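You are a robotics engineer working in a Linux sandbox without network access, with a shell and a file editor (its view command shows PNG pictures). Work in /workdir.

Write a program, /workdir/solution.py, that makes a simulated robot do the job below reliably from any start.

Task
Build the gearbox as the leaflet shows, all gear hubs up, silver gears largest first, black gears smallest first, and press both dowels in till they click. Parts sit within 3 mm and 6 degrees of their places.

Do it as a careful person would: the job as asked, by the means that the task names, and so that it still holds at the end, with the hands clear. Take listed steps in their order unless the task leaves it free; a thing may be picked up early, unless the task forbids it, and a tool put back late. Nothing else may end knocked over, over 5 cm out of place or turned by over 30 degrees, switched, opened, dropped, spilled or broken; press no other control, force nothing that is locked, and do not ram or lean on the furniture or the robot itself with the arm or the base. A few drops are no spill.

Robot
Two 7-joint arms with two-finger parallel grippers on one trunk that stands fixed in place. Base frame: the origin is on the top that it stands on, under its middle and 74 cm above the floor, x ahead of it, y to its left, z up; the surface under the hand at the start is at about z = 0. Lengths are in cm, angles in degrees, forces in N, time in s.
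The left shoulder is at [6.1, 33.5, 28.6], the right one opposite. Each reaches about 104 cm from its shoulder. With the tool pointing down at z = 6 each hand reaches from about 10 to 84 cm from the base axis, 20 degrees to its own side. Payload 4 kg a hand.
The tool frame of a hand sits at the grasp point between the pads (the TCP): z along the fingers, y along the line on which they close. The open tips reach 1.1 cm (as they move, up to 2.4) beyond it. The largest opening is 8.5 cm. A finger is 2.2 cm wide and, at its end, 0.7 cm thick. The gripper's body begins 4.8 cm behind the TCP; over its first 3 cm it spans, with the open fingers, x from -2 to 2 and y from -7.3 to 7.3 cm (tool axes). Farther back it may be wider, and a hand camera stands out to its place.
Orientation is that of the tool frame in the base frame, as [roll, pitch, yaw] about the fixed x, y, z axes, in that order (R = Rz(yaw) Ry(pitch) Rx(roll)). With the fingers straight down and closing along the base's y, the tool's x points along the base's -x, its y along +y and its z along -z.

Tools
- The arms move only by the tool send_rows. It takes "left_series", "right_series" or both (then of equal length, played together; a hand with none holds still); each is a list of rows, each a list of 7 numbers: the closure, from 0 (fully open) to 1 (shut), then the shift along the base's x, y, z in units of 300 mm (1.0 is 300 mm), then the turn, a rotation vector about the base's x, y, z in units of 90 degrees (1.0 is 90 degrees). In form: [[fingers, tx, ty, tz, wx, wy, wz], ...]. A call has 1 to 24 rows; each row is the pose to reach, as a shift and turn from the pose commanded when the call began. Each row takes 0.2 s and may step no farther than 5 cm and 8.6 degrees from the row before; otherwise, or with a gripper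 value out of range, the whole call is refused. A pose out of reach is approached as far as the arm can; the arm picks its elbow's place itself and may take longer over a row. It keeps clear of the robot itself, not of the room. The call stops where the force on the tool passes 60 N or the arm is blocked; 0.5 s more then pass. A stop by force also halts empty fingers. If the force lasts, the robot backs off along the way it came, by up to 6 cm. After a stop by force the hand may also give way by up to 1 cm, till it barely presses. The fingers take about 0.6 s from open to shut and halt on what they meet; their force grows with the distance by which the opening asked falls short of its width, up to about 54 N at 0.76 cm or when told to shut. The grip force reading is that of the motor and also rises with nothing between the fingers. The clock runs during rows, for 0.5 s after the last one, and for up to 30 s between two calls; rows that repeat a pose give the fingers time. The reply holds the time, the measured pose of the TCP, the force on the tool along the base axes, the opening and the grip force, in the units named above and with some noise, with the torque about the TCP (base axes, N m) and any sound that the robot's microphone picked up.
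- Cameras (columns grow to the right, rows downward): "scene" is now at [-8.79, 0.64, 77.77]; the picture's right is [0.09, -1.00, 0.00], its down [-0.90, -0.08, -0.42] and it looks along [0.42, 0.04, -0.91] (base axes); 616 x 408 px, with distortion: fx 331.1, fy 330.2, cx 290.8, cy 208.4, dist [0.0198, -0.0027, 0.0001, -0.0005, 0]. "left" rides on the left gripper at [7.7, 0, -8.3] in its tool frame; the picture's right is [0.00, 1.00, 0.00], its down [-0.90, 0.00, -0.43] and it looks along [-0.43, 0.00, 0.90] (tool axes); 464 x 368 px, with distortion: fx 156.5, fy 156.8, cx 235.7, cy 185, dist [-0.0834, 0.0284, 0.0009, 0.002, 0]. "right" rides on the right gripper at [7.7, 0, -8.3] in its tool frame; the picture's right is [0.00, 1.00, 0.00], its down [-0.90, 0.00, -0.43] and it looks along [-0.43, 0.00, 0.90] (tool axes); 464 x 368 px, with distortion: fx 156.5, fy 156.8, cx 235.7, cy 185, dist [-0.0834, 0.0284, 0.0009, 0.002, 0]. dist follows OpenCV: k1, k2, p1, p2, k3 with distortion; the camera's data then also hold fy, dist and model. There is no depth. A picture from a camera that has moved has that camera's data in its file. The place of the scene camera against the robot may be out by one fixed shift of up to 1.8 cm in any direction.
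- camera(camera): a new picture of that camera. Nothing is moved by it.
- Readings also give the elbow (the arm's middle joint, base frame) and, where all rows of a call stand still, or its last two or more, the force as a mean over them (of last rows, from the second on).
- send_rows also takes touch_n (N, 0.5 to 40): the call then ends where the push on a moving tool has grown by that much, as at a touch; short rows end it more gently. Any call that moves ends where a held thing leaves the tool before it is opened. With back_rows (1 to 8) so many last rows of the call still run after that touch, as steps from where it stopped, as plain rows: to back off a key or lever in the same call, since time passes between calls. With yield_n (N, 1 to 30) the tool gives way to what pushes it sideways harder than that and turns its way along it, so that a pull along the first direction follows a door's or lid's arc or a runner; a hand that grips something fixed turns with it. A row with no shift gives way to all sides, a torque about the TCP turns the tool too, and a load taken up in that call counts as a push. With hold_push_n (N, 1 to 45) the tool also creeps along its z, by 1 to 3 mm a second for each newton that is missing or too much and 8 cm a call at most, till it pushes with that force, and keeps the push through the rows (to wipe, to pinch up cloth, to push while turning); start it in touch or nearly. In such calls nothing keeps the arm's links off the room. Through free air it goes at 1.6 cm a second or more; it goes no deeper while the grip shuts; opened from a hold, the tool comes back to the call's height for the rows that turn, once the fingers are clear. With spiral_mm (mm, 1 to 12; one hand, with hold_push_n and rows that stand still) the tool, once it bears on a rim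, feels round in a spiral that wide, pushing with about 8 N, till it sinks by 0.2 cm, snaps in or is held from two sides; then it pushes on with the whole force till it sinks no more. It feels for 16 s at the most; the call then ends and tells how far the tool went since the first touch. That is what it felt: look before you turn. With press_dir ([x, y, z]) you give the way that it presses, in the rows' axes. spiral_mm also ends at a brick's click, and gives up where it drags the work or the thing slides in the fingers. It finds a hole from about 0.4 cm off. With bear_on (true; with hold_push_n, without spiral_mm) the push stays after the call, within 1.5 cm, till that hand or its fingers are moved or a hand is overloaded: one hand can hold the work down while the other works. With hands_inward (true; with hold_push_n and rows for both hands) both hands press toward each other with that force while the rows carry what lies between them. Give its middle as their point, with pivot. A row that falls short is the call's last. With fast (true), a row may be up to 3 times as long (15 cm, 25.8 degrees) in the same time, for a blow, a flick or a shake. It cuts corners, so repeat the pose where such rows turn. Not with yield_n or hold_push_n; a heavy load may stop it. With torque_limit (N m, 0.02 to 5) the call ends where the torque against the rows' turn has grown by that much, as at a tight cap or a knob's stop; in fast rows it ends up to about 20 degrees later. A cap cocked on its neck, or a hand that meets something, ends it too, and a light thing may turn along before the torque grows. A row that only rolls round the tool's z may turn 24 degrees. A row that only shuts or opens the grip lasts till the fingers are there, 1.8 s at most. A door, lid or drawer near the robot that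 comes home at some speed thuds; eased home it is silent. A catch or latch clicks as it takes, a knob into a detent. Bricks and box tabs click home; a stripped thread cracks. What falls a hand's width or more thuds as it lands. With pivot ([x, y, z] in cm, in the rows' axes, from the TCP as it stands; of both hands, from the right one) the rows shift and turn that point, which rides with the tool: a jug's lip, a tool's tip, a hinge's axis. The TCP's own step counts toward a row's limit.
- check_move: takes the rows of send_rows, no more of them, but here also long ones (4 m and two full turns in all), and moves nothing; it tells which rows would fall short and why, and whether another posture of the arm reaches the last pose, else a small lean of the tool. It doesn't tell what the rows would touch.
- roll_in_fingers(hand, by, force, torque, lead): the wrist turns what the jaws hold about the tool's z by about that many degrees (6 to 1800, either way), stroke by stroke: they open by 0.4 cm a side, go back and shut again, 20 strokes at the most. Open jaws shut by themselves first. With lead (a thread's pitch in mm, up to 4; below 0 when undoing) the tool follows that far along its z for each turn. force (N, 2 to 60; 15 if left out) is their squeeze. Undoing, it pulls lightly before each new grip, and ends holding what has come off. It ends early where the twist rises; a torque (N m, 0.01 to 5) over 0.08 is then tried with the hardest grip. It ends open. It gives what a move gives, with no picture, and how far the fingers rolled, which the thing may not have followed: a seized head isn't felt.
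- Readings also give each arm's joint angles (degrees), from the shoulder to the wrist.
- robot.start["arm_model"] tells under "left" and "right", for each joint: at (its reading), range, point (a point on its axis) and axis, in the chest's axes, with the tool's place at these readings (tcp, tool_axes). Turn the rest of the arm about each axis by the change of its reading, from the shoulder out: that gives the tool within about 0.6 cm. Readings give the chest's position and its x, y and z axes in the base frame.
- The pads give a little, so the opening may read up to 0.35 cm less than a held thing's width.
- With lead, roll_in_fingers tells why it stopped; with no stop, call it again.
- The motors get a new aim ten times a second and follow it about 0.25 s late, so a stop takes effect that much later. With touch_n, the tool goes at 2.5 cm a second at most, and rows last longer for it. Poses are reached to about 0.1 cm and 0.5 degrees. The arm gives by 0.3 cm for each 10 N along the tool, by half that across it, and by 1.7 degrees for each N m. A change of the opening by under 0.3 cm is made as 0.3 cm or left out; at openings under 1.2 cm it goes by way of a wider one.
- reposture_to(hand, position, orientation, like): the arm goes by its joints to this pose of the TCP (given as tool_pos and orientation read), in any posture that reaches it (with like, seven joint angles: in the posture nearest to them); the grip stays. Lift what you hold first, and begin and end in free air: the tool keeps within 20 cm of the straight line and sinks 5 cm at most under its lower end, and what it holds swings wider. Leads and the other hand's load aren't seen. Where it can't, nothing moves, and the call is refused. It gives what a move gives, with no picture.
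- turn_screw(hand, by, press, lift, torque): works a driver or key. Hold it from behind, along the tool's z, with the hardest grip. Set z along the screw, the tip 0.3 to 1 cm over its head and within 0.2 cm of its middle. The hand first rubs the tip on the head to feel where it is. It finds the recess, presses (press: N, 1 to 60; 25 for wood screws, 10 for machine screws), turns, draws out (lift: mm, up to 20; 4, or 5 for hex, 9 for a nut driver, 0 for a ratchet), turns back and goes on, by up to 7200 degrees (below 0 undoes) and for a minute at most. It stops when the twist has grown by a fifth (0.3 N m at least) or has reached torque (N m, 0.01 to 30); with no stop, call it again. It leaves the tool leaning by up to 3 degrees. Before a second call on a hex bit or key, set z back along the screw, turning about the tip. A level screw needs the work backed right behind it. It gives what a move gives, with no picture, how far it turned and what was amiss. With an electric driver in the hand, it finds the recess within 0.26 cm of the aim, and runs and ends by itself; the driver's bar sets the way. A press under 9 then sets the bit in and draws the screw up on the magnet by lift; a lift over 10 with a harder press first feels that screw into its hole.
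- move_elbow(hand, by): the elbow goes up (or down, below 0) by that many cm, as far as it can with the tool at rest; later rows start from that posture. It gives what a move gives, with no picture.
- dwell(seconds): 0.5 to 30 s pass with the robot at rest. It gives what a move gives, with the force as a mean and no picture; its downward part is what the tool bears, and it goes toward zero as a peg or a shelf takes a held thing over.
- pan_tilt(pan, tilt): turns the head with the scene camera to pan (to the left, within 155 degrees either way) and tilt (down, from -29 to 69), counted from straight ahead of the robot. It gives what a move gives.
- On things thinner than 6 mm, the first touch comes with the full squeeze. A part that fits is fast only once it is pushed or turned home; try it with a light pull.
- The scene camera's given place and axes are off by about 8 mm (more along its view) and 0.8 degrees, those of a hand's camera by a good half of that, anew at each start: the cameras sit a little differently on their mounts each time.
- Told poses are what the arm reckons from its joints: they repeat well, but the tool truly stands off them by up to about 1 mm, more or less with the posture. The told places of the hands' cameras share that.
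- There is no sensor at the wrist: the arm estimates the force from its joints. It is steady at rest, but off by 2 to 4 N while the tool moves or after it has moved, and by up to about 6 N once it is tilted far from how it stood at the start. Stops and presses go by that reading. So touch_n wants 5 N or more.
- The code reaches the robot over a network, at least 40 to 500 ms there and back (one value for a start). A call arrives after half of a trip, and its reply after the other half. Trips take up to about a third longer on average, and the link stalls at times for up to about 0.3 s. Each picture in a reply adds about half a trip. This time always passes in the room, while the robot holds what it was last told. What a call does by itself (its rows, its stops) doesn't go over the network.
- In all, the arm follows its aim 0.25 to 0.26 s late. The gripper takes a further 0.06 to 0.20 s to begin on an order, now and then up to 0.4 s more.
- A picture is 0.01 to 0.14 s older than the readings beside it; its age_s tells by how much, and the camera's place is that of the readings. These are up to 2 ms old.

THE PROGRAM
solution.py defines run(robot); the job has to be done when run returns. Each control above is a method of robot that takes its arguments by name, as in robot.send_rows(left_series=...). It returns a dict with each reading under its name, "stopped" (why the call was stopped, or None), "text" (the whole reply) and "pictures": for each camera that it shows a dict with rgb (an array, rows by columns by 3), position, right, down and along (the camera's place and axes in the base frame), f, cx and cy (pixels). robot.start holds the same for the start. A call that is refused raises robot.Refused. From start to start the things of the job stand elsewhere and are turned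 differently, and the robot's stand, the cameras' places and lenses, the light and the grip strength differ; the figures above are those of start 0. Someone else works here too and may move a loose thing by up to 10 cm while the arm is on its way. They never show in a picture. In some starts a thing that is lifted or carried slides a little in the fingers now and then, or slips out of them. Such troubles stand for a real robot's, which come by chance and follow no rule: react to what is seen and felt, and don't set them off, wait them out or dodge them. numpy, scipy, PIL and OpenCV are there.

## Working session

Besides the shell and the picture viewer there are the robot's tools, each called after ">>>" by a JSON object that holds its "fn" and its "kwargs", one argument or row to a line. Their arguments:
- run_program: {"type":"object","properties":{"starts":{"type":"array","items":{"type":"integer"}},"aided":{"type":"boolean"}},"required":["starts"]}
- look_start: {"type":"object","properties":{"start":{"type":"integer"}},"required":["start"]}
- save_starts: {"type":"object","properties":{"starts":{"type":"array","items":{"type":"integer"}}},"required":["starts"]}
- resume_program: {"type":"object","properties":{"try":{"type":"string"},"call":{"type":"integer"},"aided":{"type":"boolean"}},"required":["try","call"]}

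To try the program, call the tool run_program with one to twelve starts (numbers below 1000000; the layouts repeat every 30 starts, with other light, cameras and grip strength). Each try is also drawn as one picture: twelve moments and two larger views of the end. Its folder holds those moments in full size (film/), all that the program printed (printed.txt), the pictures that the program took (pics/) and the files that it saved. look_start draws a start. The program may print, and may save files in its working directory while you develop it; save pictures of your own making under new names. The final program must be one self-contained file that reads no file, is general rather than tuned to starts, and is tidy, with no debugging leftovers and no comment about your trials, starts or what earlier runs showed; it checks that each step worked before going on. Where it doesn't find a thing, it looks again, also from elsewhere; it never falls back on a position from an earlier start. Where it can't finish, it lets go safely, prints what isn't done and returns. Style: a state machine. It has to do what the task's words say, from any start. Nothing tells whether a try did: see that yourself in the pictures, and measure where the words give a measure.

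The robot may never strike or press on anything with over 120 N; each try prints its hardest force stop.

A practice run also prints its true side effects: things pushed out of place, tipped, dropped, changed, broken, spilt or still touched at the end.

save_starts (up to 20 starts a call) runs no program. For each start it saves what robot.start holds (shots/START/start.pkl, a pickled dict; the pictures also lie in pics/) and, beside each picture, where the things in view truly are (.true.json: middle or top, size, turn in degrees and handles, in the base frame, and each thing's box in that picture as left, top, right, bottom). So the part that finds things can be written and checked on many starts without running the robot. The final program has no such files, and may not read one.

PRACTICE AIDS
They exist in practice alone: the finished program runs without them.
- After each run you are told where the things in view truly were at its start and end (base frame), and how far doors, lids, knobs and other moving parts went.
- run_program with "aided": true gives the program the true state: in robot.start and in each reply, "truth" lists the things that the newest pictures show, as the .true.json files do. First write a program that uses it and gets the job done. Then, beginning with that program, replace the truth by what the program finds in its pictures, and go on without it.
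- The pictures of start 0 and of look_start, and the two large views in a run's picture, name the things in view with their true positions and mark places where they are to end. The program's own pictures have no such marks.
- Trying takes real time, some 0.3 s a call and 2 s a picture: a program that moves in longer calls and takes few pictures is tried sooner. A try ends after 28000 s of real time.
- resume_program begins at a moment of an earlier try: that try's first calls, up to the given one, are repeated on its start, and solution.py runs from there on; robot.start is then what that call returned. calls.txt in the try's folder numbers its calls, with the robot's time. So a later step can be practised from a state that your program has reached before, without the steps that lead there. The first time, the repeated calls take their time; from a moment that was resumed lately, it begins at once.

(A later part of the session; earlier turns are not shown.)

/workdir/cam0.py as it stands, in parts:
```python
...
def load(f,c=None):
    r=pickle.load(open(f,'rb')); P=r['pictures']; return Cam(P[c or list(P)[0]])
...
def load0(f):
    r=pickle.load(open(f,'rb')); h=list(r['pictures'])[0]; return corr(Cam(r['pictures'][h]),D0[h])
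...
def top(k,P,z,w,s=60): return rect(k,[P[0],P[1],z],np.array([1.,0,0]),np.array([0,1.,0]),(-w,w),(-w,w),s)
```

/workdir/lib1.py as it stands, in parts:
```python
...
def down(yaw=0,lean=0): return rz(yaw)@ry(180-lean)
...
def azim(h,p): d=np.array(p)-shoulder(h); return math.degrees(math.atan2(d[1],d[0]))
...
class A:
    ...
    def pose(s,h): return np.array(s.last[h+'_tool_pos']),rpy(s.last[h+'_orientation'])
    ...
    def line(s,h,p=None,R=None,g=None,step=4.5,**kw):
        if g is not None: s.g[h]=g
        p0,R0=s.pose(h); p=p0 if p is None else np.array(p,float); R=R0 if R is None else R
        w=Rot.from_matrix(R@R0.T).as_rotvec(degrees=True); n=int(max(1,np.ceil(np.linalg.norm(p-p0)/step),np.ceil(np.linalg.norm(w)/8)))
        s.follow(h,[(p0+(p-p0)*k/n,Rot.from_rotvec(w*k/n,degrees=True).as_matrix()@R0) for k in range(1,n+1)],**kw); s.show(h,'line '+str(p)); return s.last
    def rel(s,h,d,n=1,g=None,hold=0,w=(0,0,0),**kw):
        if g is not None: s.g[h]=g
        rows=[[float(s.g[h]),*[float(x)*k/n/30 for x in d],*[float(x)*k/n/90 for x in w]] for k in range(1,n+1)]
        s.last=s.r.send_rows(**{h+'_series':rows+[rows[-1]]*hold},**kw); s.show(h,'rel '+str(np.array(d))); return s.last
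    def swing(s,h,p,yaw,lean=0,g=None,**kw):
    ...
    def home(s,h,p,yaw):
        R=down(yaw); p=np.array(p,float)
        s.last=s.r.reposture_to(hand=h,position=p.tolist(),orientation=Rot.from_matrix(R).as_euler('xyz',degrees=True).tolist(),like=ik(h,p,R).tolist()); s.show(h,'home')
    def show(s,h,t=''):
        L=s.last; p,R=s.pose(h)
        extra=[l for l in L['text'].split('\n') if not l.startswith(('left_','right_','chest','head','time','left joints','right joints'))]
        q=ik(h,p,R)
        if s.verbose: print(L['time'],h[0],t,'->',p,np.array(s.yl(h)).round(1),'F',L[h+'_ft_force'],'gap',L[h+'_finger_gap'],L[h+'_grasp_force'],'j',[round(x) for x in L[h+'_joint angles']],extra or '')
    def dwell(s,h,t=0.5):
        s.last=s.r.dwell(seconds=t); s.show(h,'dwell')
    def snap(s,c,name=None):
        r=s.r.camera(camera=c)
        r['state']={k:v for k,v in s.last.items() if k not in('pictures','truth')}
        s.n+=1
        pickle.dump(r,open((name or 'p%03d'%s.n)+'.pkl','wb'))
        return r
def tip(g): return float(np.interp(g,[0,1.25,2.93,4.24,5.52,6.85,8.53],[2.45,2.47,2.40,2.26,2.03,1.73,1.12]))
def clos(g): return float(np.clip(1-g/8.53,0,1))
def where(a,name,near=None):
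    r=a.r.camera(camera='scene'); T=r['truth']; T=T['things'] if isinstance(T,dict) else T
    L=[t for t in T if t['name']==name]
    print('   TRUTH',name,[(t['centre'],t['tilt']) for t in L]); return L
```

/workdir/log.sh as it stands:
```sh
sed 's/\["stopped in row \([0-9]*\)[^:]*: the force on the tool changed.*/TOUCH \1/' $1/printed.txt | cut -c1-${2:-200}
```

>>> {"fn": "resume_program", "kwargs": {
  "try": "008_start0",
  "call": 81,
  "aided": true
}}

```text
start 0: the program ran to its end; ended at 370 s after 195 calls; force stops 0; side effects: none; picture: runs/009_start0/film.png
truly, at the start (base frame, cm): black mainshaft middle [39.5, -19.3, 6.7], turned -108.0 degrees; silver layshaft middle [37.9, -24.0, 6.0], turned -108.0 degrees; short kick spindle middle [26.5, -29.1, 3.8], turned 76.0 degrees; largest silver gear middle [32.8, 23.9, 0.8], turned 77.0 degrees; large silver gear middle [45.9, 39.0, 0.8], turned 89.0 degrees; medium silver gear middle [28.7, 32.0, 0.8], turned 136.0 degrees; small silver gear middle [42.2, 47.6, 0.8], turned 39.0 degrees; small black gear middle [18.0, 4.7, 0.8], turned -166.0 degrees; medium black gear middle [7.5, 15.9, 0.8], turned 87.0 degrees; large black gear middle [28.6, 44.3, 0.8], turned 79.0 degrees; kick pinion middle [14.5, -35.1, 0.8], turned -96.0 degrees; kick ratchet middle [51.8, -39.9, 0.5], turned -113.0 degrees; sealed bearing middle [22.3, -1.9, 0.5], turned -7.0 degrees; sealed bearing middle [42.7, 2.6, 0.5], turned -165.0 degrees; hollow dowel middle [23.5, -12.8, 0.6], turned 56.0 degrees; hollow dowel middle [48.4, -25.2, 0.6], turned 124.0 degrees
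truly, at the end (base frame, cm): black mainshaft middle [33.5, 1.4, 8.3], turned -91.0 degrees; silver layshaft middle [33.5, -2.8, 7.6], turned -91.0 degrees; short kick spindle middle [22.7, -24.4, 0.9], turned 39.0 degrees; largest silver gear middle [33.5, -2.8, 5.3], turned 79.0 degrees; large silver gear middle [33.5, -2.8, 6.9], turned -9.0 degrees; medium silver gear middle [33.5, -2.8, 8.5], turned 50.0 degrees; small silver gear middle [33.5, -2.8, 10.1], turned -71.0 degrees; medium black gear middle [33.5, 1.4, 8.5], turned 82.0 degrees; large black gear middle [33.5, 1.4, 10.1], turned -37.0 degrees; kick pinion middle [14.5, -35.1, 0.8], turned -96.0 degrees; kick ratchet middle [51.8, -39.9, 0.5], turned -113.0 degrees; sealed bearing middle [33.5, -2.8, 12.8], turned -8.0 degrees; sealed bearing middle [42.7, 2.6, 0.5], turned -165.0 degrees; hollow dowel middle [23.5, -12.8, 0.6], turned 56.0 degrees; hollow dowel middle [48.4, -25.2, 0.6], turned 124.0 degrees; folded orange t-shirt middle [30.0, 80.8, 2.9], turned -89.0 degrees
, 29, -16, 98, 9, 54, 30] 
347.2 l rel [ 0.   0.  -1.2] -> [33.65 -2.66 15.27] [89.9 -0.5] F [-1.8, 0.0, 2.2] gap 3.16 53.8 j [41, 30, -16, 99, 10, 52, 29] ["stopped in row 8 (left hand): the force on the tool changed by as much as was asked; the commanded pose now lies on the row's line, as far along as the tool got"]
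  offs (0, 0.2) bottom z 12.352124216778805
348.2 l line [33.71 -2.6  16.12] -> [33.73 -2.54 16.11] [90.2  0.4] F [-2.0, 2.1, 0.9] gap 3.16 53.7 j [41, 29, -16, 98, 10, 55, 29] 
349.8 l line [33.81 -2.8  16.12] -> [33.76 -2.85 16.15] [90.2 -0.1] F [-1.9, 2.4, 1.4] gap 3.16 53.7 j [42, 29, -16, 98, 10, 54, 29] 
352.3 l rel [ 0.   0.  -1.2] -> [33.76 -2.85 15.28] [90.2 -0.1] F [-2.7, 2.2, 2.9] gap 3.16 53.4 j [42, 30, -16, 98, 10, 53, 28] ["stopped in row 8 (left hand): the force on the tool changed by as much as was asked; the commanded pose now lies on the row's line, as far along as the tool got"]
  offs (0.1, 0) bottom z 12.362124216778804
353.3 l line [33.81 -2.8  16.12] -> [33.88 -2.76 16.12] [89.7 -0.2] F [-2.3, 2.1, -0.7] gap 3.16 54.2 j [41, 30, -16, 97, 10, 54, 30] 
354.9 l line [33.71 -2.8  16.12] -> [33.67 -2.77 16.18] [90.2  0.4] F [-1.6, 1.6, -0.9] gap 3.16 53.2 j [41, 30, -16, 97, 10, 55, 29] 
357.2 l rel [ 0.   0.  -1.2] -> [33.63 -2.86 15.48] [90.2  0.4] F [-2.3, 1.7, 2.0] gap 3.16 53.5 j [42, 30, -16, 98, 10, 54, 29] ["stopped in row 8 (left hand): the force on the tool changed by as much as was asked; the commanded pose now lies on the row's line, as far along as the tool got"]
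  offs (0, 0) bottom z 12.562124216778805
358.1 l line [33.71 -2.8  16.12] -> [33.73 -2.73 16.17] [89.9 -0.3] F [-1.8, 1.2, 0.5] gap 3.16 53.7 j [41, 29, -16, 98, 10, 54, 29] 
361.9 l rel [ 0.   0.  -1.5] -> [33.75 -2.8  15.3 ] [90.  -0.3] F [-1.6, 0.0, 3.6] gap 3.16 53.7 j [41, 30, -16, 98, 10, 53, 29] ["stopped in row 16 (left hand): the force on the tool changed by as much as was asked; the commanded pose now lies on the row's line, as far along as the tool got"]
bottom z 12.382124216778806
363.4 l rel [0.  0.  0.1] -> [33.78 -2.79 15.38] [90.  -0.3] F [-1.4, 0.8, 1.7] gap 4.44 0.0 j [41, 30, -16, 98, 10, 53, 29] 
364.7 l line [33.71 -2.8  19.92] -> [33.68 -2.77 19.98] [89.9 -0.1] F [-0.6, 0.8, 0.9] gap 4.44 0.1 j [40, 26, -17, 94, 9, 60, 30] 
   TRUTH sealed bearing [([33.5, -2.8, 12.8], 1), ([42.7, 2.6, 0.5], 0)]
370.1 l swing [30 60 32] -150 0 -> [29.96 60.03 31.98] [-150.     0.1] F [-2.1, 0.7, 1.6] gap 4.44 0.0 j [-26, 8, 27, 97, -4, 77, 23]
```

```bash
cd /workdir; sh log.sh runs/009_start0 190 | grep -E "rel|bottom|TRUTH|reach|elbow" | grep -v "rel \[0 0 3\]" | sed 's/j \[[^]]*\]//' | head -80
```

```text
122.8 l elbow -> [32.72 23.92 14.1 ] [90. -0.] F [-0.4, 0.8, 1.6] gap 7.24 0.1  ['left hand out of reach, approached as far as the arm can: row 1']
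128.1 l rel [0 0 0] -> [32.79 23.93  2.1 ] [90. -0.] F [-1.9, -0.4, 2.0] gap 5.56 53.7  
137.3 l rel [ 0.   0.  -1.2] -> [33.84 -2.67 14.08] [90. -0.] F [-1.7, 1.5, 1.6] gap 5.56 53.1  
  offs (0.4, 0) bottom z 11.98
142.2 l rel [ 0.   0.  -1.2] -> [33.77 -2.69 14.  ] [90. -0.] F [-0.9, 1.3, 0.9] gap 5.56 53.6  
  offs (0.3, 0) bottom z 11.9
147.1 l rel [ 0.   0.  -1.2] -> [33.5  -2.39 14.07] [89.9 -0.2] F [-1.5, 0.4, 0.6] gap 5.56 53.5  
  offs (0, 0.25) bottom z 11.97
152.0 l rel [ 0.   0.  -1.2] -> [33.51 -2.67 14.01] [89.9 -0.2] F [-2.5, 0.1, -0.3] gap 5.56 54.1  
  offs (0, 0) bottom z 11.91
156.1 l rel [ 0.   0.  -7.9] -> [33.51 -2.69  7.99] [89.9 -0.2] F [-0.9, 1.3, 1.5] gap 5.56 53.9  TOUCH 18
bottom z 5.890000000000001
157.6 l rel [0.  0.  0.1] -> [33.53 -2.72  8.11] [89.9 -0.2] F [-0.6, 1.1, 1.8] gap 6.8 0.0  
   TRUTH largest silver gear [([33.5, -2.8, 5.3], 0)]
162.5 l elbow -> [18.    4.75 14.45] [89.9  0.1] F [-0.3, -0.5, -0.3] gap 4.91 0.1  ['left hand out of reach, approached as far as the arm can: row 1']
167.6 l rel [0 0 0] -> [18.03  4.65  2.49] [90.  -0.3] F [-2.6, -0.3, 2.8] gap 3.28 54.3  
176.6 l rel [ 0.   0.  -1.2] -> [33.48  1.34 15.89] [90.  -0.1] F [-0.7, 0.3, 2.2] gap 3.28 53.7  
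  offs (0, 0) bottom z 13.40035208238164
181.0 l rel [ 0.   0.  -7.7] -> [33.54  1.33  9.43] [90.  -0.2] F [-0.6, 2.1, 3.9] gap 3.28 53.8  TOUCH 19
bottom z 6.940352082381641
182.8 l rel [0.  0.  0.1] -> [33.55  1.33  9.52] [90.  -0.2] F [-0.4, 2.3, 2.3] gap 4.52 0.1  
   TRUTH small black gear [([33.5, 1.4, 6.9], 0)]
189.0 l elbow -> [45.9  38.98 14.23] [-171.8    0.2] F [-0.7, -1.8, 0.9] gap 6.52 0.0  ['left hand out of reach, approached as far as the arm can: row 1']
194.1 l rel [0 0 0] -> [45.86 38.98  2.26] [-172.3   -0.1] F [-0.8, 0.8, 2.2] gap 4.84 54.0  
204.6 l rel [ 0.   0.  -1.2] -> [33.49 -2.76 14.34] [89.9  0.3] F [-0.8, 0.6, 0.8] gap 4.84 53.2  
  offs (0, 0) bottom z 12.079958261644018
209.5 l rel [ 0.   0.  -6.3] -> [33.52 -2.71  8.39] [89.9  0.3] F [-2.4, 1.0, 2.1] gap 4.84 53.5  TOUCH 20
bottom z 6.129958261644019
211.0 l rel [0.  0.  0.1] -> [33.54 -2.74  8.49] [89.9  0.3] F [-2.1, 1.0, 1.2] gap 6.08 0.1  
   TRUTH large silver gear [([33.5, -2.8, 6.9], 0)]
216.8 l elbow -> [29.   31.91 14.54] [176.5  20.1] F [-0.9, -0.9, 1.0] gap 5.75 0.2  ['left hand out of reach, approached as far as the arm can: row 1']
222.1 l rel [0 0 0] -> [28.96 31.94  2.66] [176.4  20. ] F [-1.0, 1.0, 2.1] gap 4.16 52.6  
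232.1 l rel [ 0.   0.  -1.2] -> [33.49 -2.95 14.63] [89.8 20.3] F [-1.0, 2.0, 1.4] gap 4.16 53.3  
  offs (0, 0) bottom z 11.969770548821051
237.0 l rel [ 0.   0.  -4.7] -> [33.56 -3.02 10.39] [89.8 20.3] F [-1.5, 2.2, 2.8] gap 4.16 53.0  TOUCH 20
bottom z 7.729770548821051
238.7 l rel [0.  0.  0.1] -> [33.52 -3.01 10.49] [89.8 20.3] F [-1.2, 2.2, 1.8] gap 5.36 0.1  
   TRUTH medium silver gear [([33.5, -2.8, 8.5], 0)]
244.8 l elbow -> [ 7.54 15.27 14.61] [94.3 30.1] F [-1.0, 2.8, 0.7] gap 5.68 0.1  ['left hand out of reach, approached as far as the arm can: row 1']
249.9 l rel [0 0 0] -> [ 7.52 15.22  2.71] [94.8 30. ] F [-0.7, 2.4, 2.7] gap 3.96 54.0  
259.4 l rel [ 0.   0.  -1.2] -> [33.37  0.85 16.04] [89.8 30.1] F [-0.5, 2.4, 2.0] gap 3.96 53.3  
  offs (0, 0) bottom z 13.33018878528246
264.2 l rel [ 0.   0.  -6.1] -> [33.47  0.79 10.45] [89.9 30.1] F [0.1, 3.5, 3.6] gap 3.96 53.9  TOUCH 20
bottom z 7.740188785282459
265.9 l rel [0.  0.  0.1] -> [33.34  0.77 10.55] [89.8 30. ] F [-0.7, 3.5, 1.2] gap 5.17 0.0  
   TRUTH medium black gear [([33.5, 1.4, 8.5], 0)]
273.1 l elbow -> [42.23 47.59 14.42] [-158.4   -0.1] F [-2.3, -0.5, 0.0] gap 5.17 0.1  ['left hand out of reach, approached as far as the arm can: row 1']
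278.3 l rel [0 0 0] -> [42.25 47.6   2.47] [-158.9    0.1] F [-1.5, 2.7, 2.2] gap 3.49 53.8  
289.0 l rel [ 0.   0.  -1.2] -> [33.5  -2.74 14.43] [90.1  0.1] F [-1.5, 1.1, 2.6] gap 3.49 54.3  
  offs (0, 0) bottom z 11.959861959210732
293.9 l rel [ 0.   0.  -3.1] -> [33.55 -2.8  11.79] [90.1  0. ] F [-1.7, 0.9, 3.1] gap 3.49 53.6  TOUCH 20
bottom z 9.319861959210732
295.4 l rel [0.  0.  0.1] -> [33.53 -2.75 11.9 ] [90.1  0. ] F [-0.8, 1.1, 1.6] gap 4.68 0.1  
   TRUTH small silver gear [([33.5, -2.8, 10.1], 0)]
302.0 l elbow -> [29.   44.36 14.47] [-154.3   11.9] F [-1.3, 1.0, 0.9] gap 6.29 0.0  ['left hand out of reach, approached as far as the arm can: row 1']
307.1 l rel [0 0 0] -> [29.02 44.53  2.52] [-153.8   12.2] F [-1.1, -0.3, 3.6] gap 4.68 53.4  
318.2 l rel [ 0.   0.  -1.2] -> [33.63  0.97 15.94] [89.9 11.9] F [-1.5, 1.5, 1.8] gap 4.68 53.6  
  offs (0, 0) bottom z 13.418385006488418
323.1 l rel [ 0.   0.  -4.5] -> [33.56  0.98 11.84] [89.9 11.9] F [-2.5, 1.3, 3.3] gap 4.68 53.4  TOUCH 20
bottom z 9.31838500648842
324.6 l rel [0.  0.  0.1] -> [33.57  0.97 11.97] [89.9 11.9] F [-1.8, 1.3, 2.4] gap 5.88 0.1  
   TRUTH large black gear [([33.5, 1.4, 10.1], 0)]
328.6 l elbow -> [22.29 -1.79 14.48] [90.1  0.1] F [0.1, 1.1, 1.5] gap 4.8 0.0  ['left hand out of reach, approached as far as the arm can: row 1']
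333.8 l rel [0 0 0] -> [22.49 -1.96  2.92] [90.1 -0.3] F [2.3, 3.3, 12.7] gap 3.16 53.6  
342.1 l rel [ 0.   0.  -1.2] -> [33.96 -2.87 15.74] [89.9  0.1] F [-2.2, 1.5, 2.0] gap 3.16 53.5  TOUCH 7
  offs (0.3, 0) bottom z 12.822124216778805
347.2 l rel [ 0.   0.  -1.2] -> [33.65 -2.66 15.27] [89.9 -0.5] F [-1.8, 0.0, 2.2] gap 3.16 53.8  TOUCH 8
  offs (0, 0.2) bottom z 12.352124216778805
352.3 l rel [ 0.   0.  -1.2] -> [33.76 -2.85 15.28] [90.2 -0.1] F [-2.7, 2.2, 2.9] gap 3.16 53.4  TOUCH 8
  offs (0.1, 0) bottom z 12.362124216778804
357.2 l rel [ 0.   0.  -1.2] -> [33.63 -2.86 15.48] [90.2  0.4] F [-2.3, 1.7, 2.0] gap 3.16 53.5  TOUCH 8
  offs (0, 0) bottom z 12.562124216778805
361.9 l rel [ 0.   0.  -1.5] -> [33.75 -2.8  15.3 ] [90.  -0.3] F [-1.6, 0.0, 3.6] gap 3.16 53.7  TOUCH 16
bottom z 12.382124216778806
363.4 l rel [0.  0.  0.1] -> [33.78 -2.79 15.38] [90.  -0.3] F [-1.4, 0.8, 1.7] gap 4.44 0.0  
   TRUTH sealed bearing [([33.5, -2.8, 12.8], 1), ([42.7, 2.6, 0.5], 0)]
```

```bash
cd /workdir; ls runs/009_start0/*.pkl | wc -l; python3 -c "
from cam0 import *
ims=[load(f'runs/009_start0/p{n:03d}.pkl').rgb[60:330,90:380,::-1] for n in (2,3,7,8,9,10, 26,27,28,29,30,31, 54,55,57,58,59,60)]
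im=np.vstack([np.hstack(ims[i:i+6]) for i in (0,6,12)])
cv2.imwrite('v/a.png',cv2.resize((255*(im/255)**.75).astype(np.uint8),None,fx=1.1,fy=1.1,interpolation=cv2.INTER_CUBIC))
"
```

```text
63
```

View /workdir/v/a.png

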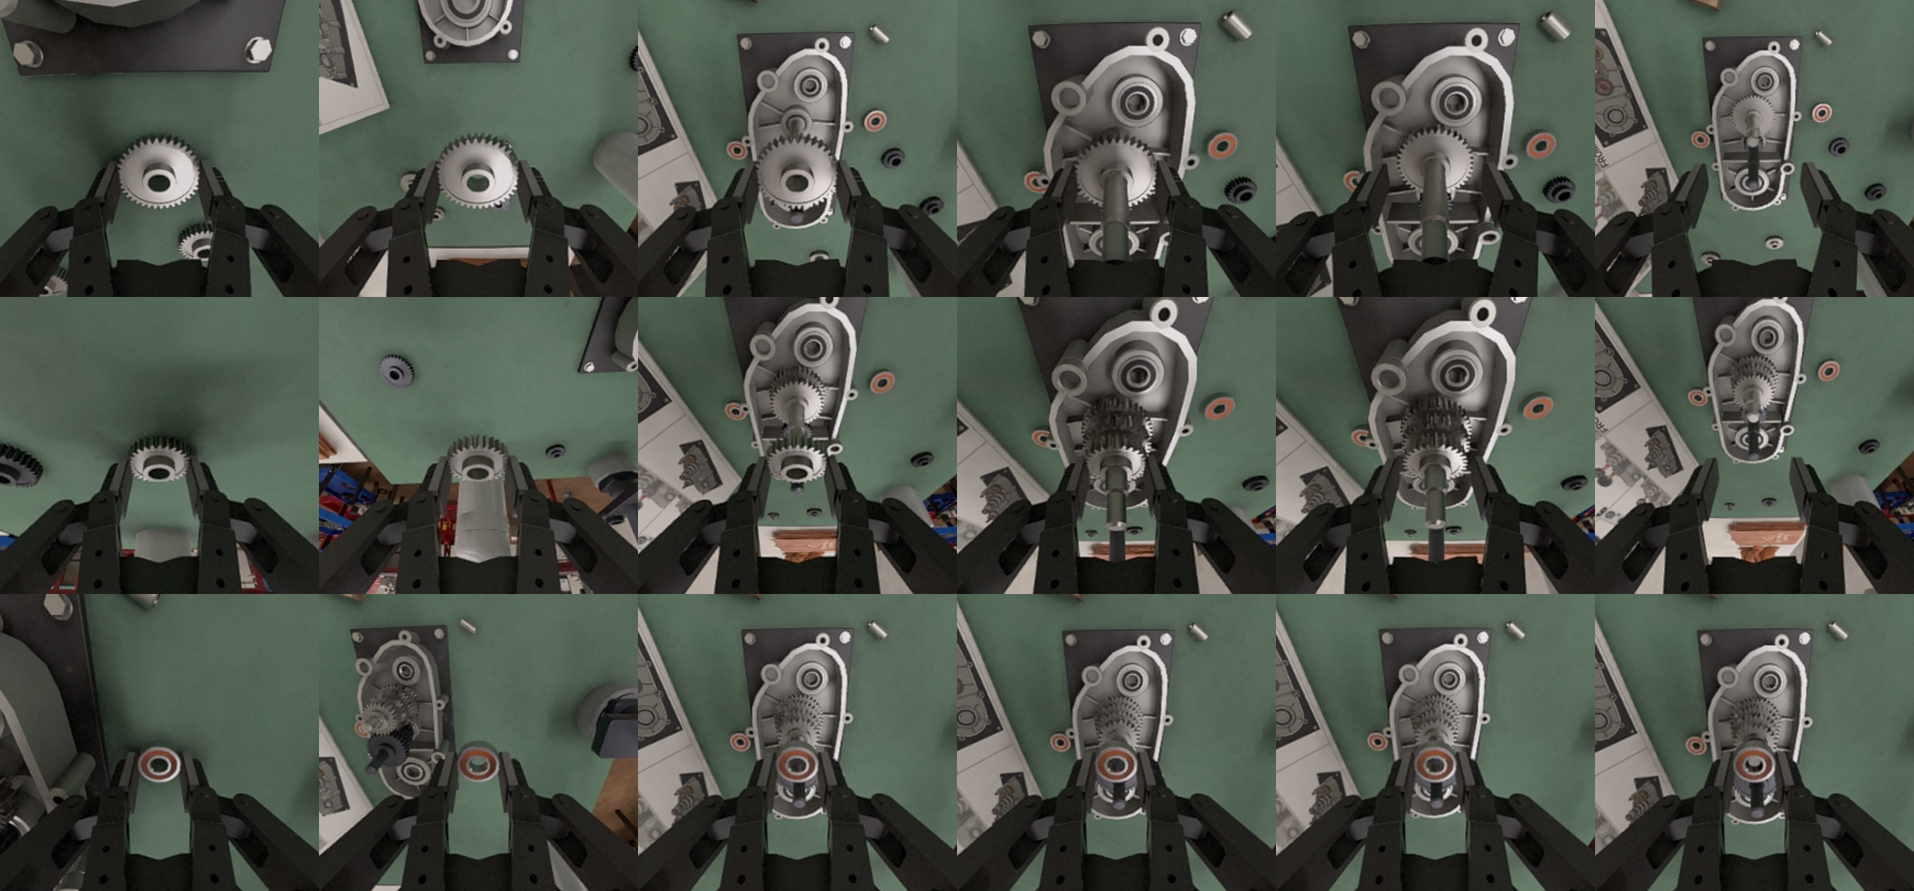

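```bash
cd /workdir; grep -n -E "36[0-9]\.[0-9] s" runs/009_start0/calls.txt; cat lib1.py > solution.py; cat >> solution.py <<'E'
def run(robot):
    a=A(robot)
    lay=np.array([33.494,-2.726,0]); main=lay+[0,4.2,0]; kick=lay+[-1.632,-4.46,0]; dA=lay+[-5.08,7.94,0]; dB=lay+[2.75,-5.29,0]
    h='left'
    for k in range(12):
        a.rel(h,[0,0,-.2],2,hold=2)
        if a.last['left_ft_force'][2]>35: break
    a.rel(h,[0,0,.6],2); a.rel(h,[0,0,0],3,g=clos(4.4)); a.rel(h,[0,0,8],3); where(a,'sealed bearing'); a.swing(h,[30,60,32],-150)
    h='right'
    # second bearing
    P=np.array([42.7,2.6,0]); yaw=180; D=3.2; R=down(yaw); tcp=P+[0,0,.12+tip(D)]
    a.swing(h,tcp+[0,0,17],yaw,0,g=clos(4.4)); a.line(h,tcp+[0,0,5],R); a.snap(h); a.line(h,tcp,R,step=.3,touch_n=8); a.snap(h)
    a.rel(h,[0,0,0],3,g=1); p,R=a.pose(h); inh=R.T@(P-p); a.line(h,p+[0,0,17]); R=down(-90)
    a.swing(h,main+[0,0,17]-R@inh,-90); a.line(h,main+[0,0,14.5]-R@inh,R,hold=4)
    for k in range(22):
        a.rel(h,[0,0,-.2],2,hold=2); print('   bottom',(a.pose(h)[0]+R@inh)[2])
        if a.last['right_ft_force'][2]>35: break
    a.rel(h,[0,0,.6],2); a.rel(h,[0,0,0],3,g=clos(4.4)); a.rel(h,[0,0,8],3); where(a,'sealed bearing')
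    # dowel
    P=np.array([48.4,-25.2,.6])
    a.swing(h,P+[0,0,20],180,0,g=clos(3)); a.line(h,P+[-4,0,8]); a.snap(h,'dw')
E
```

```text
268:268 361.9 s send_rows
269:269 362.0 s camera
270:270 363.4 s send_rows
271:271 363.5 s camera
272:272 364.7 s send_rows
273:273 364.8 s camera
274:274 364.9 s camera
```

>>> {"fn": "resume_program", "kwargs": {
  "try": "009_start0",
  "call": 268,
  "aided": true
}}

```text
start 0: the program ran to its end; ended at 446 s after 55 calls; force stops 0; side effects: none; picture: runs/010_start0/film.png
truly, at the start (base frame, cm): black mainshaft middle [39.5, -19.3, 6.7], turned -108.0 degrees; silver layshaft middle [37.9, -24.0, 6.0], turned -108.0 degrees; short kick spindle middle [26.5, -29.1, 3.8], turned 76.0 degrees; largest silver gear middle [32.8, 23.9, 0.8], turned 77.0 degrees; large silver gear middle [45.9, 39.0, 0.8], turned 89.0 degrees; medium silver gear middle [28.7, 32.0, 0.8], turned 136.0 degrees; small silver gear middle [42.2, 47.6, 0.8], turned 39.0 degrees; small black gear middle [18.0, 4.7, 0.8], turned -166.0 degrees; medium black gear middle [7.5, 15.9, 0.8], turned 87.0 degrees; large black gear middle [28.6, 44.3, 0.8], turned 79.0 degrees; kick pinion middle [14.5, -35.1, 0.8], turned -96.0 degrees; kick ratchet middle [51.8, -39.9, 0.5], turned -113.0 degrees; sealed bearing middle [22.3, -1.9, 0.5], turned -7.0 degrees; sealed bearing middle [42.7, 2.6, 0.5], turned -165.0 degrees; hollow dowel middle [23.5, -12.8, 0.6], turned 56.0 degrees; hollow dowel middle [48.4, -25.2, 0.6], turned 124.0 degrees
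truly, at the end (base frame, cm): black mainshaft middle [33.5, 1.4, 8.3], turned -91.0 degrees; silver layshaft middle [33.5, -2.8, 7.6], turned -91.0 degrees; short kick spindle middle [22.7, -24.4, 0.9], turned 39.0 degrees; largest silver gear middle [33.5, -2.8, 5.3], turned 80.0 degrees; large silver gear middle [33.5, -2.8, 6.9], turned -8.0 degrees; medium silver gear middle [33.5, -2.8, 8.5], turned 50.0 degrees; small silver gear middle [33.5, -2.8, 10.1], turned -71.0 degrees; small black gear middle [33.5, 1.4, 6.9], turned -169.0 degrees; medium black gear middle [33.5, 1.4, 8.5], turned 82.0 degrees; large black gear middle [33.5, 1.4, 10.1], turned -37.0 degrees; kick pinion middle [14.5, -35.1, 0.8], turned -96.0 degrees; kick ratchet middle [51.8, -39.9, 0.5], turned -113.0 degrees; sealed bearing middle [33.5, -2.8, 11.4], turned -8.0 degrees; sealed bearing middle [33.5, 1.4, 11.4], turned -75.0 degrees; hollow dowel middle [23.5, -12.8, 0.6], turned 56.0 degrees; hollow dowel middle [48.4, -25.2, 0.6], turned 124.0 degrees
33.47  1.68 15.45] [-90.1  -0.1] F [0.5, -2.5, 18.9] gap 3.21 54.1 j [11, 51, -74, 99, 52, 72, -8] 
   bottom 12.960456677103235
424.7 r rel [ 0.   0.  -0.2] -> [33.46  1.68 15.23] [-90.1  -0.1] F [0.2, -3.5, 18.7] gap 3.21 54.0 j [11, 51, -74, 100, 52, 71, -8] 
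   bottom 12.740456677103236
426.1 r rel [ 0.   0.  -0.2] -> [33.47  1.65 15.03] [-90.1  -0.1] F [-0.5, -3.3, 18.5] gap 3.21 53.0 j [11, 51, -74, 100, 52, 71, -8] 
   bottom 12.540456677103235
427.5 r rel [ 0.   0.  -0.2] -> [33.45  1.65 14.79] [-90.   -0.1] F [-0.4, -2.7, 19.5] gap 3.21 54.0 j [11, 51, -73, 100, 52, 71, -8] 
   bottom 12.300456677103234
428.8 r rel [ 0.   0.  -0.2] -> [33.46  1.6  14.64] [-90.   -0.1] F [-0.3, -4.1, 18.3] gap 3.21 54.0 j [11, 51, -73, 100, 52, 71, -8] 
   bottom 12.150456677103236
430.2 r rel [ 0.   0.  -0.2] -> [33.46  1.63 14.41] [-90.   -0.1] F [2.0, -4.1, 17.8] gap 3.21 53.5 j [11, 51, -73, 100, 53, 70, -8] 
   bottom 11.920456677103235
431.6 r rel [ 0.   0.  -0.2] -> [33.46  1.68 14.21] [-90.   0.] F [0.1, -4.2, 18.5] gap 3.21 54.2 j [11, 51, -73, 100, 53, 70, -9] 
   bottom 11.720456677103236
433.0 r rel [ 0.   0.  -0.2] -> [33.52  1.64 14.03] [-90.   -0.1] F [-0.9, -2.2, 17.6] gap 3.21 54.4 j [11, 52, -73, 100, 53, 70, -8] 
   bottom 11.540456677103235
434.4 r rel [ 0.   0.  -0.2] -> [33.49  1.67 13.8 ] [-90.   0.] F [-1.2, -3.5, 18.9] gap 3.21 53.4 j [11, 52, -72, 100, 53, 70, -9] 
   bottom 11.310456677103236
435.8 r rel [ 0.   0.  -0.2] -> [33.49  1.62 13.62] [-90.   -0.1] F [-1.3, -3.4, 18.9] gap 3.21 53.7 j [11, 52, -72, 101, 53, 70, -9] 
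   bottom 11.130456677103234
437.1 r rel [ 0.   0.  -0.2] -> [33.49  1.65 13.46] [-90.   0.] F [-0.6, -3.9, 19.4] gap 3.21 53.7 j [11, 52, -72, 101, 54, 70, -9] 
   bottom 10.970456677103236
438.1 r rel [0.  0.  0.6] -> [33.46  1.61 13.45] [-90.   -0.1] F [-0.1, 0.0, 5.9] gap 3.21 54.0 j [11, 52, -72, 101, 53, 69, -9] 
439.9 r rel [0 0 0] -> [33.46  1.6  13.45] [-90.   -0.1] F [-1.0, 0.9, 1.1] gap 4.35 0.0 j [11, 52, -72, 101, 53, 69, -9] 
441.1 r rel [0 0 8] -> [33.45  1.56 21.24] [-90.1  -0.2] F [0.3, -1.4, 0.1] gap 4.35 0.2 j [9, 46, -78, 94, 47, 78, -4] 
   TRUTH sealed bearing [([33.5, -2.8, 11.4], 0), ([33.5, 1.4, 11.4], 1)]
444.4 r swing [ 48.4 -25.2  20.6] 180 0 -> [ 48.37 -25.2   20.56] [-179.7    0.2] F [-2.4, 0.6, 1.3] gap 2.95 0.1 j [-29, 36, -62, 97, 34, 68, -42] 
445.8 r line [ 44.4 -25.2   8.6] -> [ 44.4  -25.2    8.61] [-179.6    0.2] F [0.1, -1.6, 0.7] gap 2.95 0.1 j [-24, 42, -53, 113, 46, 48, -54]
```

```bash
cd /workdir; sh log.sh runs/010_start0 190 | sed 's/j \[[^]]*\]//' | head -42; python3 -c "
from cam0 import *
k=load0('runs/010_start0/dw.pkl'); cv2.imwrite('v/a.png',np.hstack([top(k,[48.4,-25.2],.6,3,60),cv2.resize(load('runs/010_start0/p002.pkl').rgb[...,::-1],(454,360))]))"
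```

```text
363.3 l rel [ 0.   0.  -0.2] -> [33.75 -2.77 15.28] [90.  -0.3] F [-2.1, -0.6, 6.7] gap 3.16 54.0  
364.7 l rel [ 0.   0.  -0.2] -> [33.76 -2.79 15.27] [89.9 -0.5] F [-2.5, -0.4, 9.9] gap 3.16 54.0  
366.1 l rel [ 0.   0.  -0.2] -> [33.79 -2.79 15.13] [89.9 -0.5] F [-2.7, 0.1, 10.9] gap 3.16 53.7  
367.4 l rel [ 0.   0.  -0.2] -> [33.8  -2.82 15.08] [90.  -0.5] F [-3.3, 1.1, 14.5] gap 3.16 54.1  
368.8 l rel [ 0.   0.  -0.2] -> [33.77 -2.86 14.92] [89.9 -0.5] F [-3.3, 1.1, 15.2] gap 3.16 53.6  
370.2 l rel [ 0.   0.  -0.2] -> [33.78 -2.91 14.75] [89.9 -0.5] F [-3.7, 1.2, 15.6] gap 3.16 54.1  
371.6 l rel [ 0.   0.  -0.2] -> [33.79 -2.89 14.52] [89.9 -0.5] F [-2.6, 1.7, 16.0] gap 3.16 54.3  
373.0 l rel [ 0.   0.  -0.2] -> [33.75 -2.84 14.34] [89.9 -0.5] F [-3.0, 1.8, 15.8] gap 3.16 53.7  
374.4 l rel [ 0.   0.  -0.2] -> [33.77 -2.91 14.18] [89.9 -0.5] F [-3.8, 2.2, 15.7] gap 3.16 53.9  
375.8 l rel [ 0.   0.  -0.2] -> [33.75 -2.87 13.95] [89.9 -0.5] F [-4.1, 1.5, 16.0] gap 3.16 53.4  
377.1 l rel [ 0.   0.  -0.2] -> [33.75 -2.91 13.85] [89.9 -0.5] F [-3.6, 2.6, 17.9] gap 3.16 53.6  
378.5 l rel [ 0.   0.  -0.2] -> [33.73 -2.88 13.84] [89.9 -0.5] F [-4.4, 3.0, 20.9] gap 3.16 54.0  
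379.5 l rel [0.  0.  0.6] -> [33.76 -2.87 13.84] [89.9 -0.4] F [-3.9, 2.1, 11.5] gap 3.16 53.9  
381.3 l rel [0 0 0] -> [33.75 -2.86 13.84] [89.9 -0.4] F [-1.1, 1.4, 3.4] gap 4.44 0.1  
382.5 l rel [0 0 8] -> [33.77 -2.69 21.56] [89.9 -0.1] F [-0.8, 0.9, 1.7] gap 4.44 0.0  
   TRUTH sealed bearing [([33.5, -2.8, 11.4], 0), ([42.7, 2.6, 0.5], 0)]
387.6 l swing [30 60 32] -150 0 -> [29.93 59.95 31.89] [-149.9   -0.2] F [-0.9, 0.3, 1.0] gap 4.44 0.1  
392.8 r swing [42.7   2.6  19.49] 180 0 -> [42.67  2.64 19.5 ] [179.9  -0. ] F [1.4, -0.7, 0.2] gap 4.4 0.1  
394.2 r line [42.7   2.6   7.49] -> [42.72  2.51  7.46] [-179.8    0.2] F [-0.6, -0.9, 0.6] gap 4.4 0.0  
398.5 r line [42.7   2.6   2.49] -> [42.76  2.62  2.48] [179.8  -0.3] F [-0.2, -1.6, 0.6] gap 4.4 0.2  
400.2 r rel [0 0 0] -> [42.77  2.63  2.49] [179.8  -0.3] F [0.2, -1.6, 0.9] gap 3.21 53.2  
401.7 r line [42.77  2.63 19.49] -> [42.69  2.62 19.57] [179.8  -0.2] F [-0.1, -1.3, -0.2] gap 3.21 53.6  
405.1 r swing [33.46  1.56 19.49] -90 0 -> [33.51  1.55 19.42] [-90.   0.] F [-0.8, -1.0, 0.0] gap 3.21 53.4  
406.7 r line [33.46  1.56 16.99] -> [33.42  1.61 16.99] [-90.   0.] F [0.5, 0.8, 0.4] gap 3.21 53.6  
408.1 r rel [ 0.   0.  -0.2] -> [33.44  1.6  16.84] [-90.   0.] F [-0.3, -0.5, 0.1] gap 3.21 53.0  
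   bottom 14.350456677103235
409.5 r rel [ 0.   0.  -0.2] -> [33.43  1.6  16.6 ] [-90.   0.] F [-1.2, -3.2, 1.3] gap 3.21 53.7  
   bottom 14.110456677103237
410.9 r rel [ 0.   0.  -0.2] -> [33.45  1.6  16.44] [-90.  -0.] F [-3.0, -1.9, 3.3] gap 3.21 53.4  
   bottom 13.950456677103237
412.2 r rel [ 0.   0.  -0.2] -> [33.45  1.61 16.44] [-90.  -0.] F [-3.1, -2.0, 5.9] gap 3.21 54.1  
   bottom 13.950456677103237
413.6 r rel [ 0.   0.  -0.2] -> [33.4   1.65 16.29] [-90.1   0. ] F [-0.7, -2.7, 7.4] gap 3.21 53.6  
   bottom 13.800456677103234
415.0 r rel [ 0.   0.  -0.2] -> [33.44  1.67 16.28] [-90.   0.] F [-0.3, -2.6, 10.9] gap 3.21 53.8  
   bottom 13.790456677103236
416.4 r rel [ 0.   0.  -0.2] -> [33.45  1.66 16.17] [-90.1  -0. ] F [-0.6, -1.0, 13.0] gap 3.21 53.4  
   bottom 13.680456677103237
417.8 r rel [ 0.   0.  -0.2] -> [33.44  1.64 16.08] [-90.1  -0.1] F [-1.3, -2.4, 14.7] gap 3.21 54.1  
   bottom 13.590456677103234
419.2 r rel [ 0.   0.  -0.2] -> [33.46  1.65 16.04] [-90.1  -0.1] F [-0.6, -0.9, 18.2] gap 3.21 53.6  
   bottom 13.550456677103234
```

View /workdir/v/a.png

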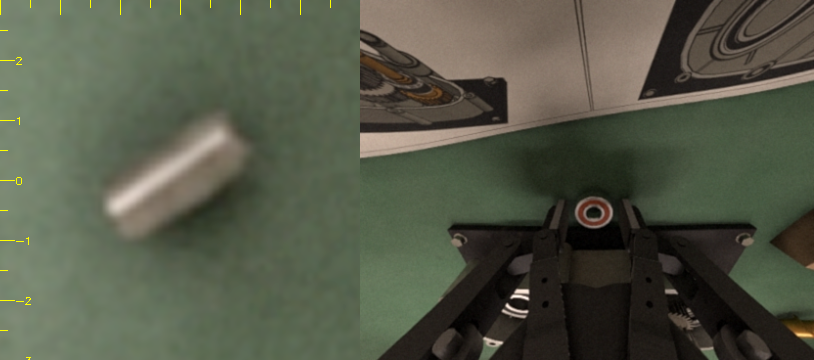

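```bash
cd /workdir; cat lib1.py > solution.py; cat >> solution.py <<'E'
def truth(r):
    T=r['truth']; return T['things'] if isinstance(T,dict) else T
def run(robot):
    a=A(robot); a.verbose=False
    a.home('left',[30,60,32],-150); a.home('right',[30,-60,32],150)
    T=truth(robot.camera(camera='scene')); h='left'
    G=[t for t in T if 'gear' in t['name'] and np.hypot(t['centre'][0]-6.1,t['centre'][1]-33.4)>27 and t['centre'][1]>20 and t['centre'][0]<52]
    def see(name,tag,ref):
        r=a.snap(h); L=[t for t in truth(r) if t['name']==name] or [t for t in truth(robot.camera(camera='scene')) if t['name']==name]
        if not L: print('   ',tag,'unseen'); return None
        c=np.array(L[0]['centre']); p,R=a.pose(h); v=R.T@(c-p) if ref is not None and tag!='hover' else c
        if ref is not None and (np.linalg.norm(v-ref)>.15 or L[0]['tilt']>1): print('   EVENT',a.n,name,tag,v-ref,L[0]['tilt'],c,a.last[h+'_finger_gap'],a.last['time'])
        return c
    def chk(tag):
        if a.last['stopped']:
            a.verbose=True; a.show(h,tag); a.verbose=False; return True
    n=0
    for t in (G*6)[:6]:
        D=t['size'][0]; P=np.array(t['centre']); yaw=azim(h,P)+180
        a.swing(h,P+[0,0,14],yaw,g=clos(D+1.5)); c=see(t['name'],'hover',P)
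        if c is None or c[2]>1: continue
        P=c; t['centre']=c
        a.swing(h,[P[0],P[1],tip(D)+.12],yaw); chk('down'); a.rel(h,[0,0,0],3,g=1)
        if a.last[h+'_finger_gap']<1: print('missed'); see(t['name'],'hover',P); a.rel(h,[0,0,12],3); continue
        p,R=a.pose(h); ref=R.T@(P-p); n+=1
        for tag,f in (('lift',lambda:a.rel(h,[0,0,17],6)),('carry',lambda:a.swing(h,[30,0,19],90)),('back',lambda:a.swing(h,p+[0,0,17],yaw))):
            f(); s=chk(tag); c=see(t['name'],tag,ref)
            if s and a.last[h+'_finger_gap']<D-.5:
                a.dwell(h,2); c=see(t['name'],'hover',P)
                if c is not None: t['centre']=c
                break
        else:
            a.line(h,p+[0,0,2]); a.rel(h,[0,0,-2.1],8,touch_n=8); a.rel(h,[0,0,0],2,g=clos(D+1.5)); a.rel(h,[0,0,12],3)
    print('carried',n,'grip',a.last[h+'_grasp_force'])
E
```

```text
(no output)
```

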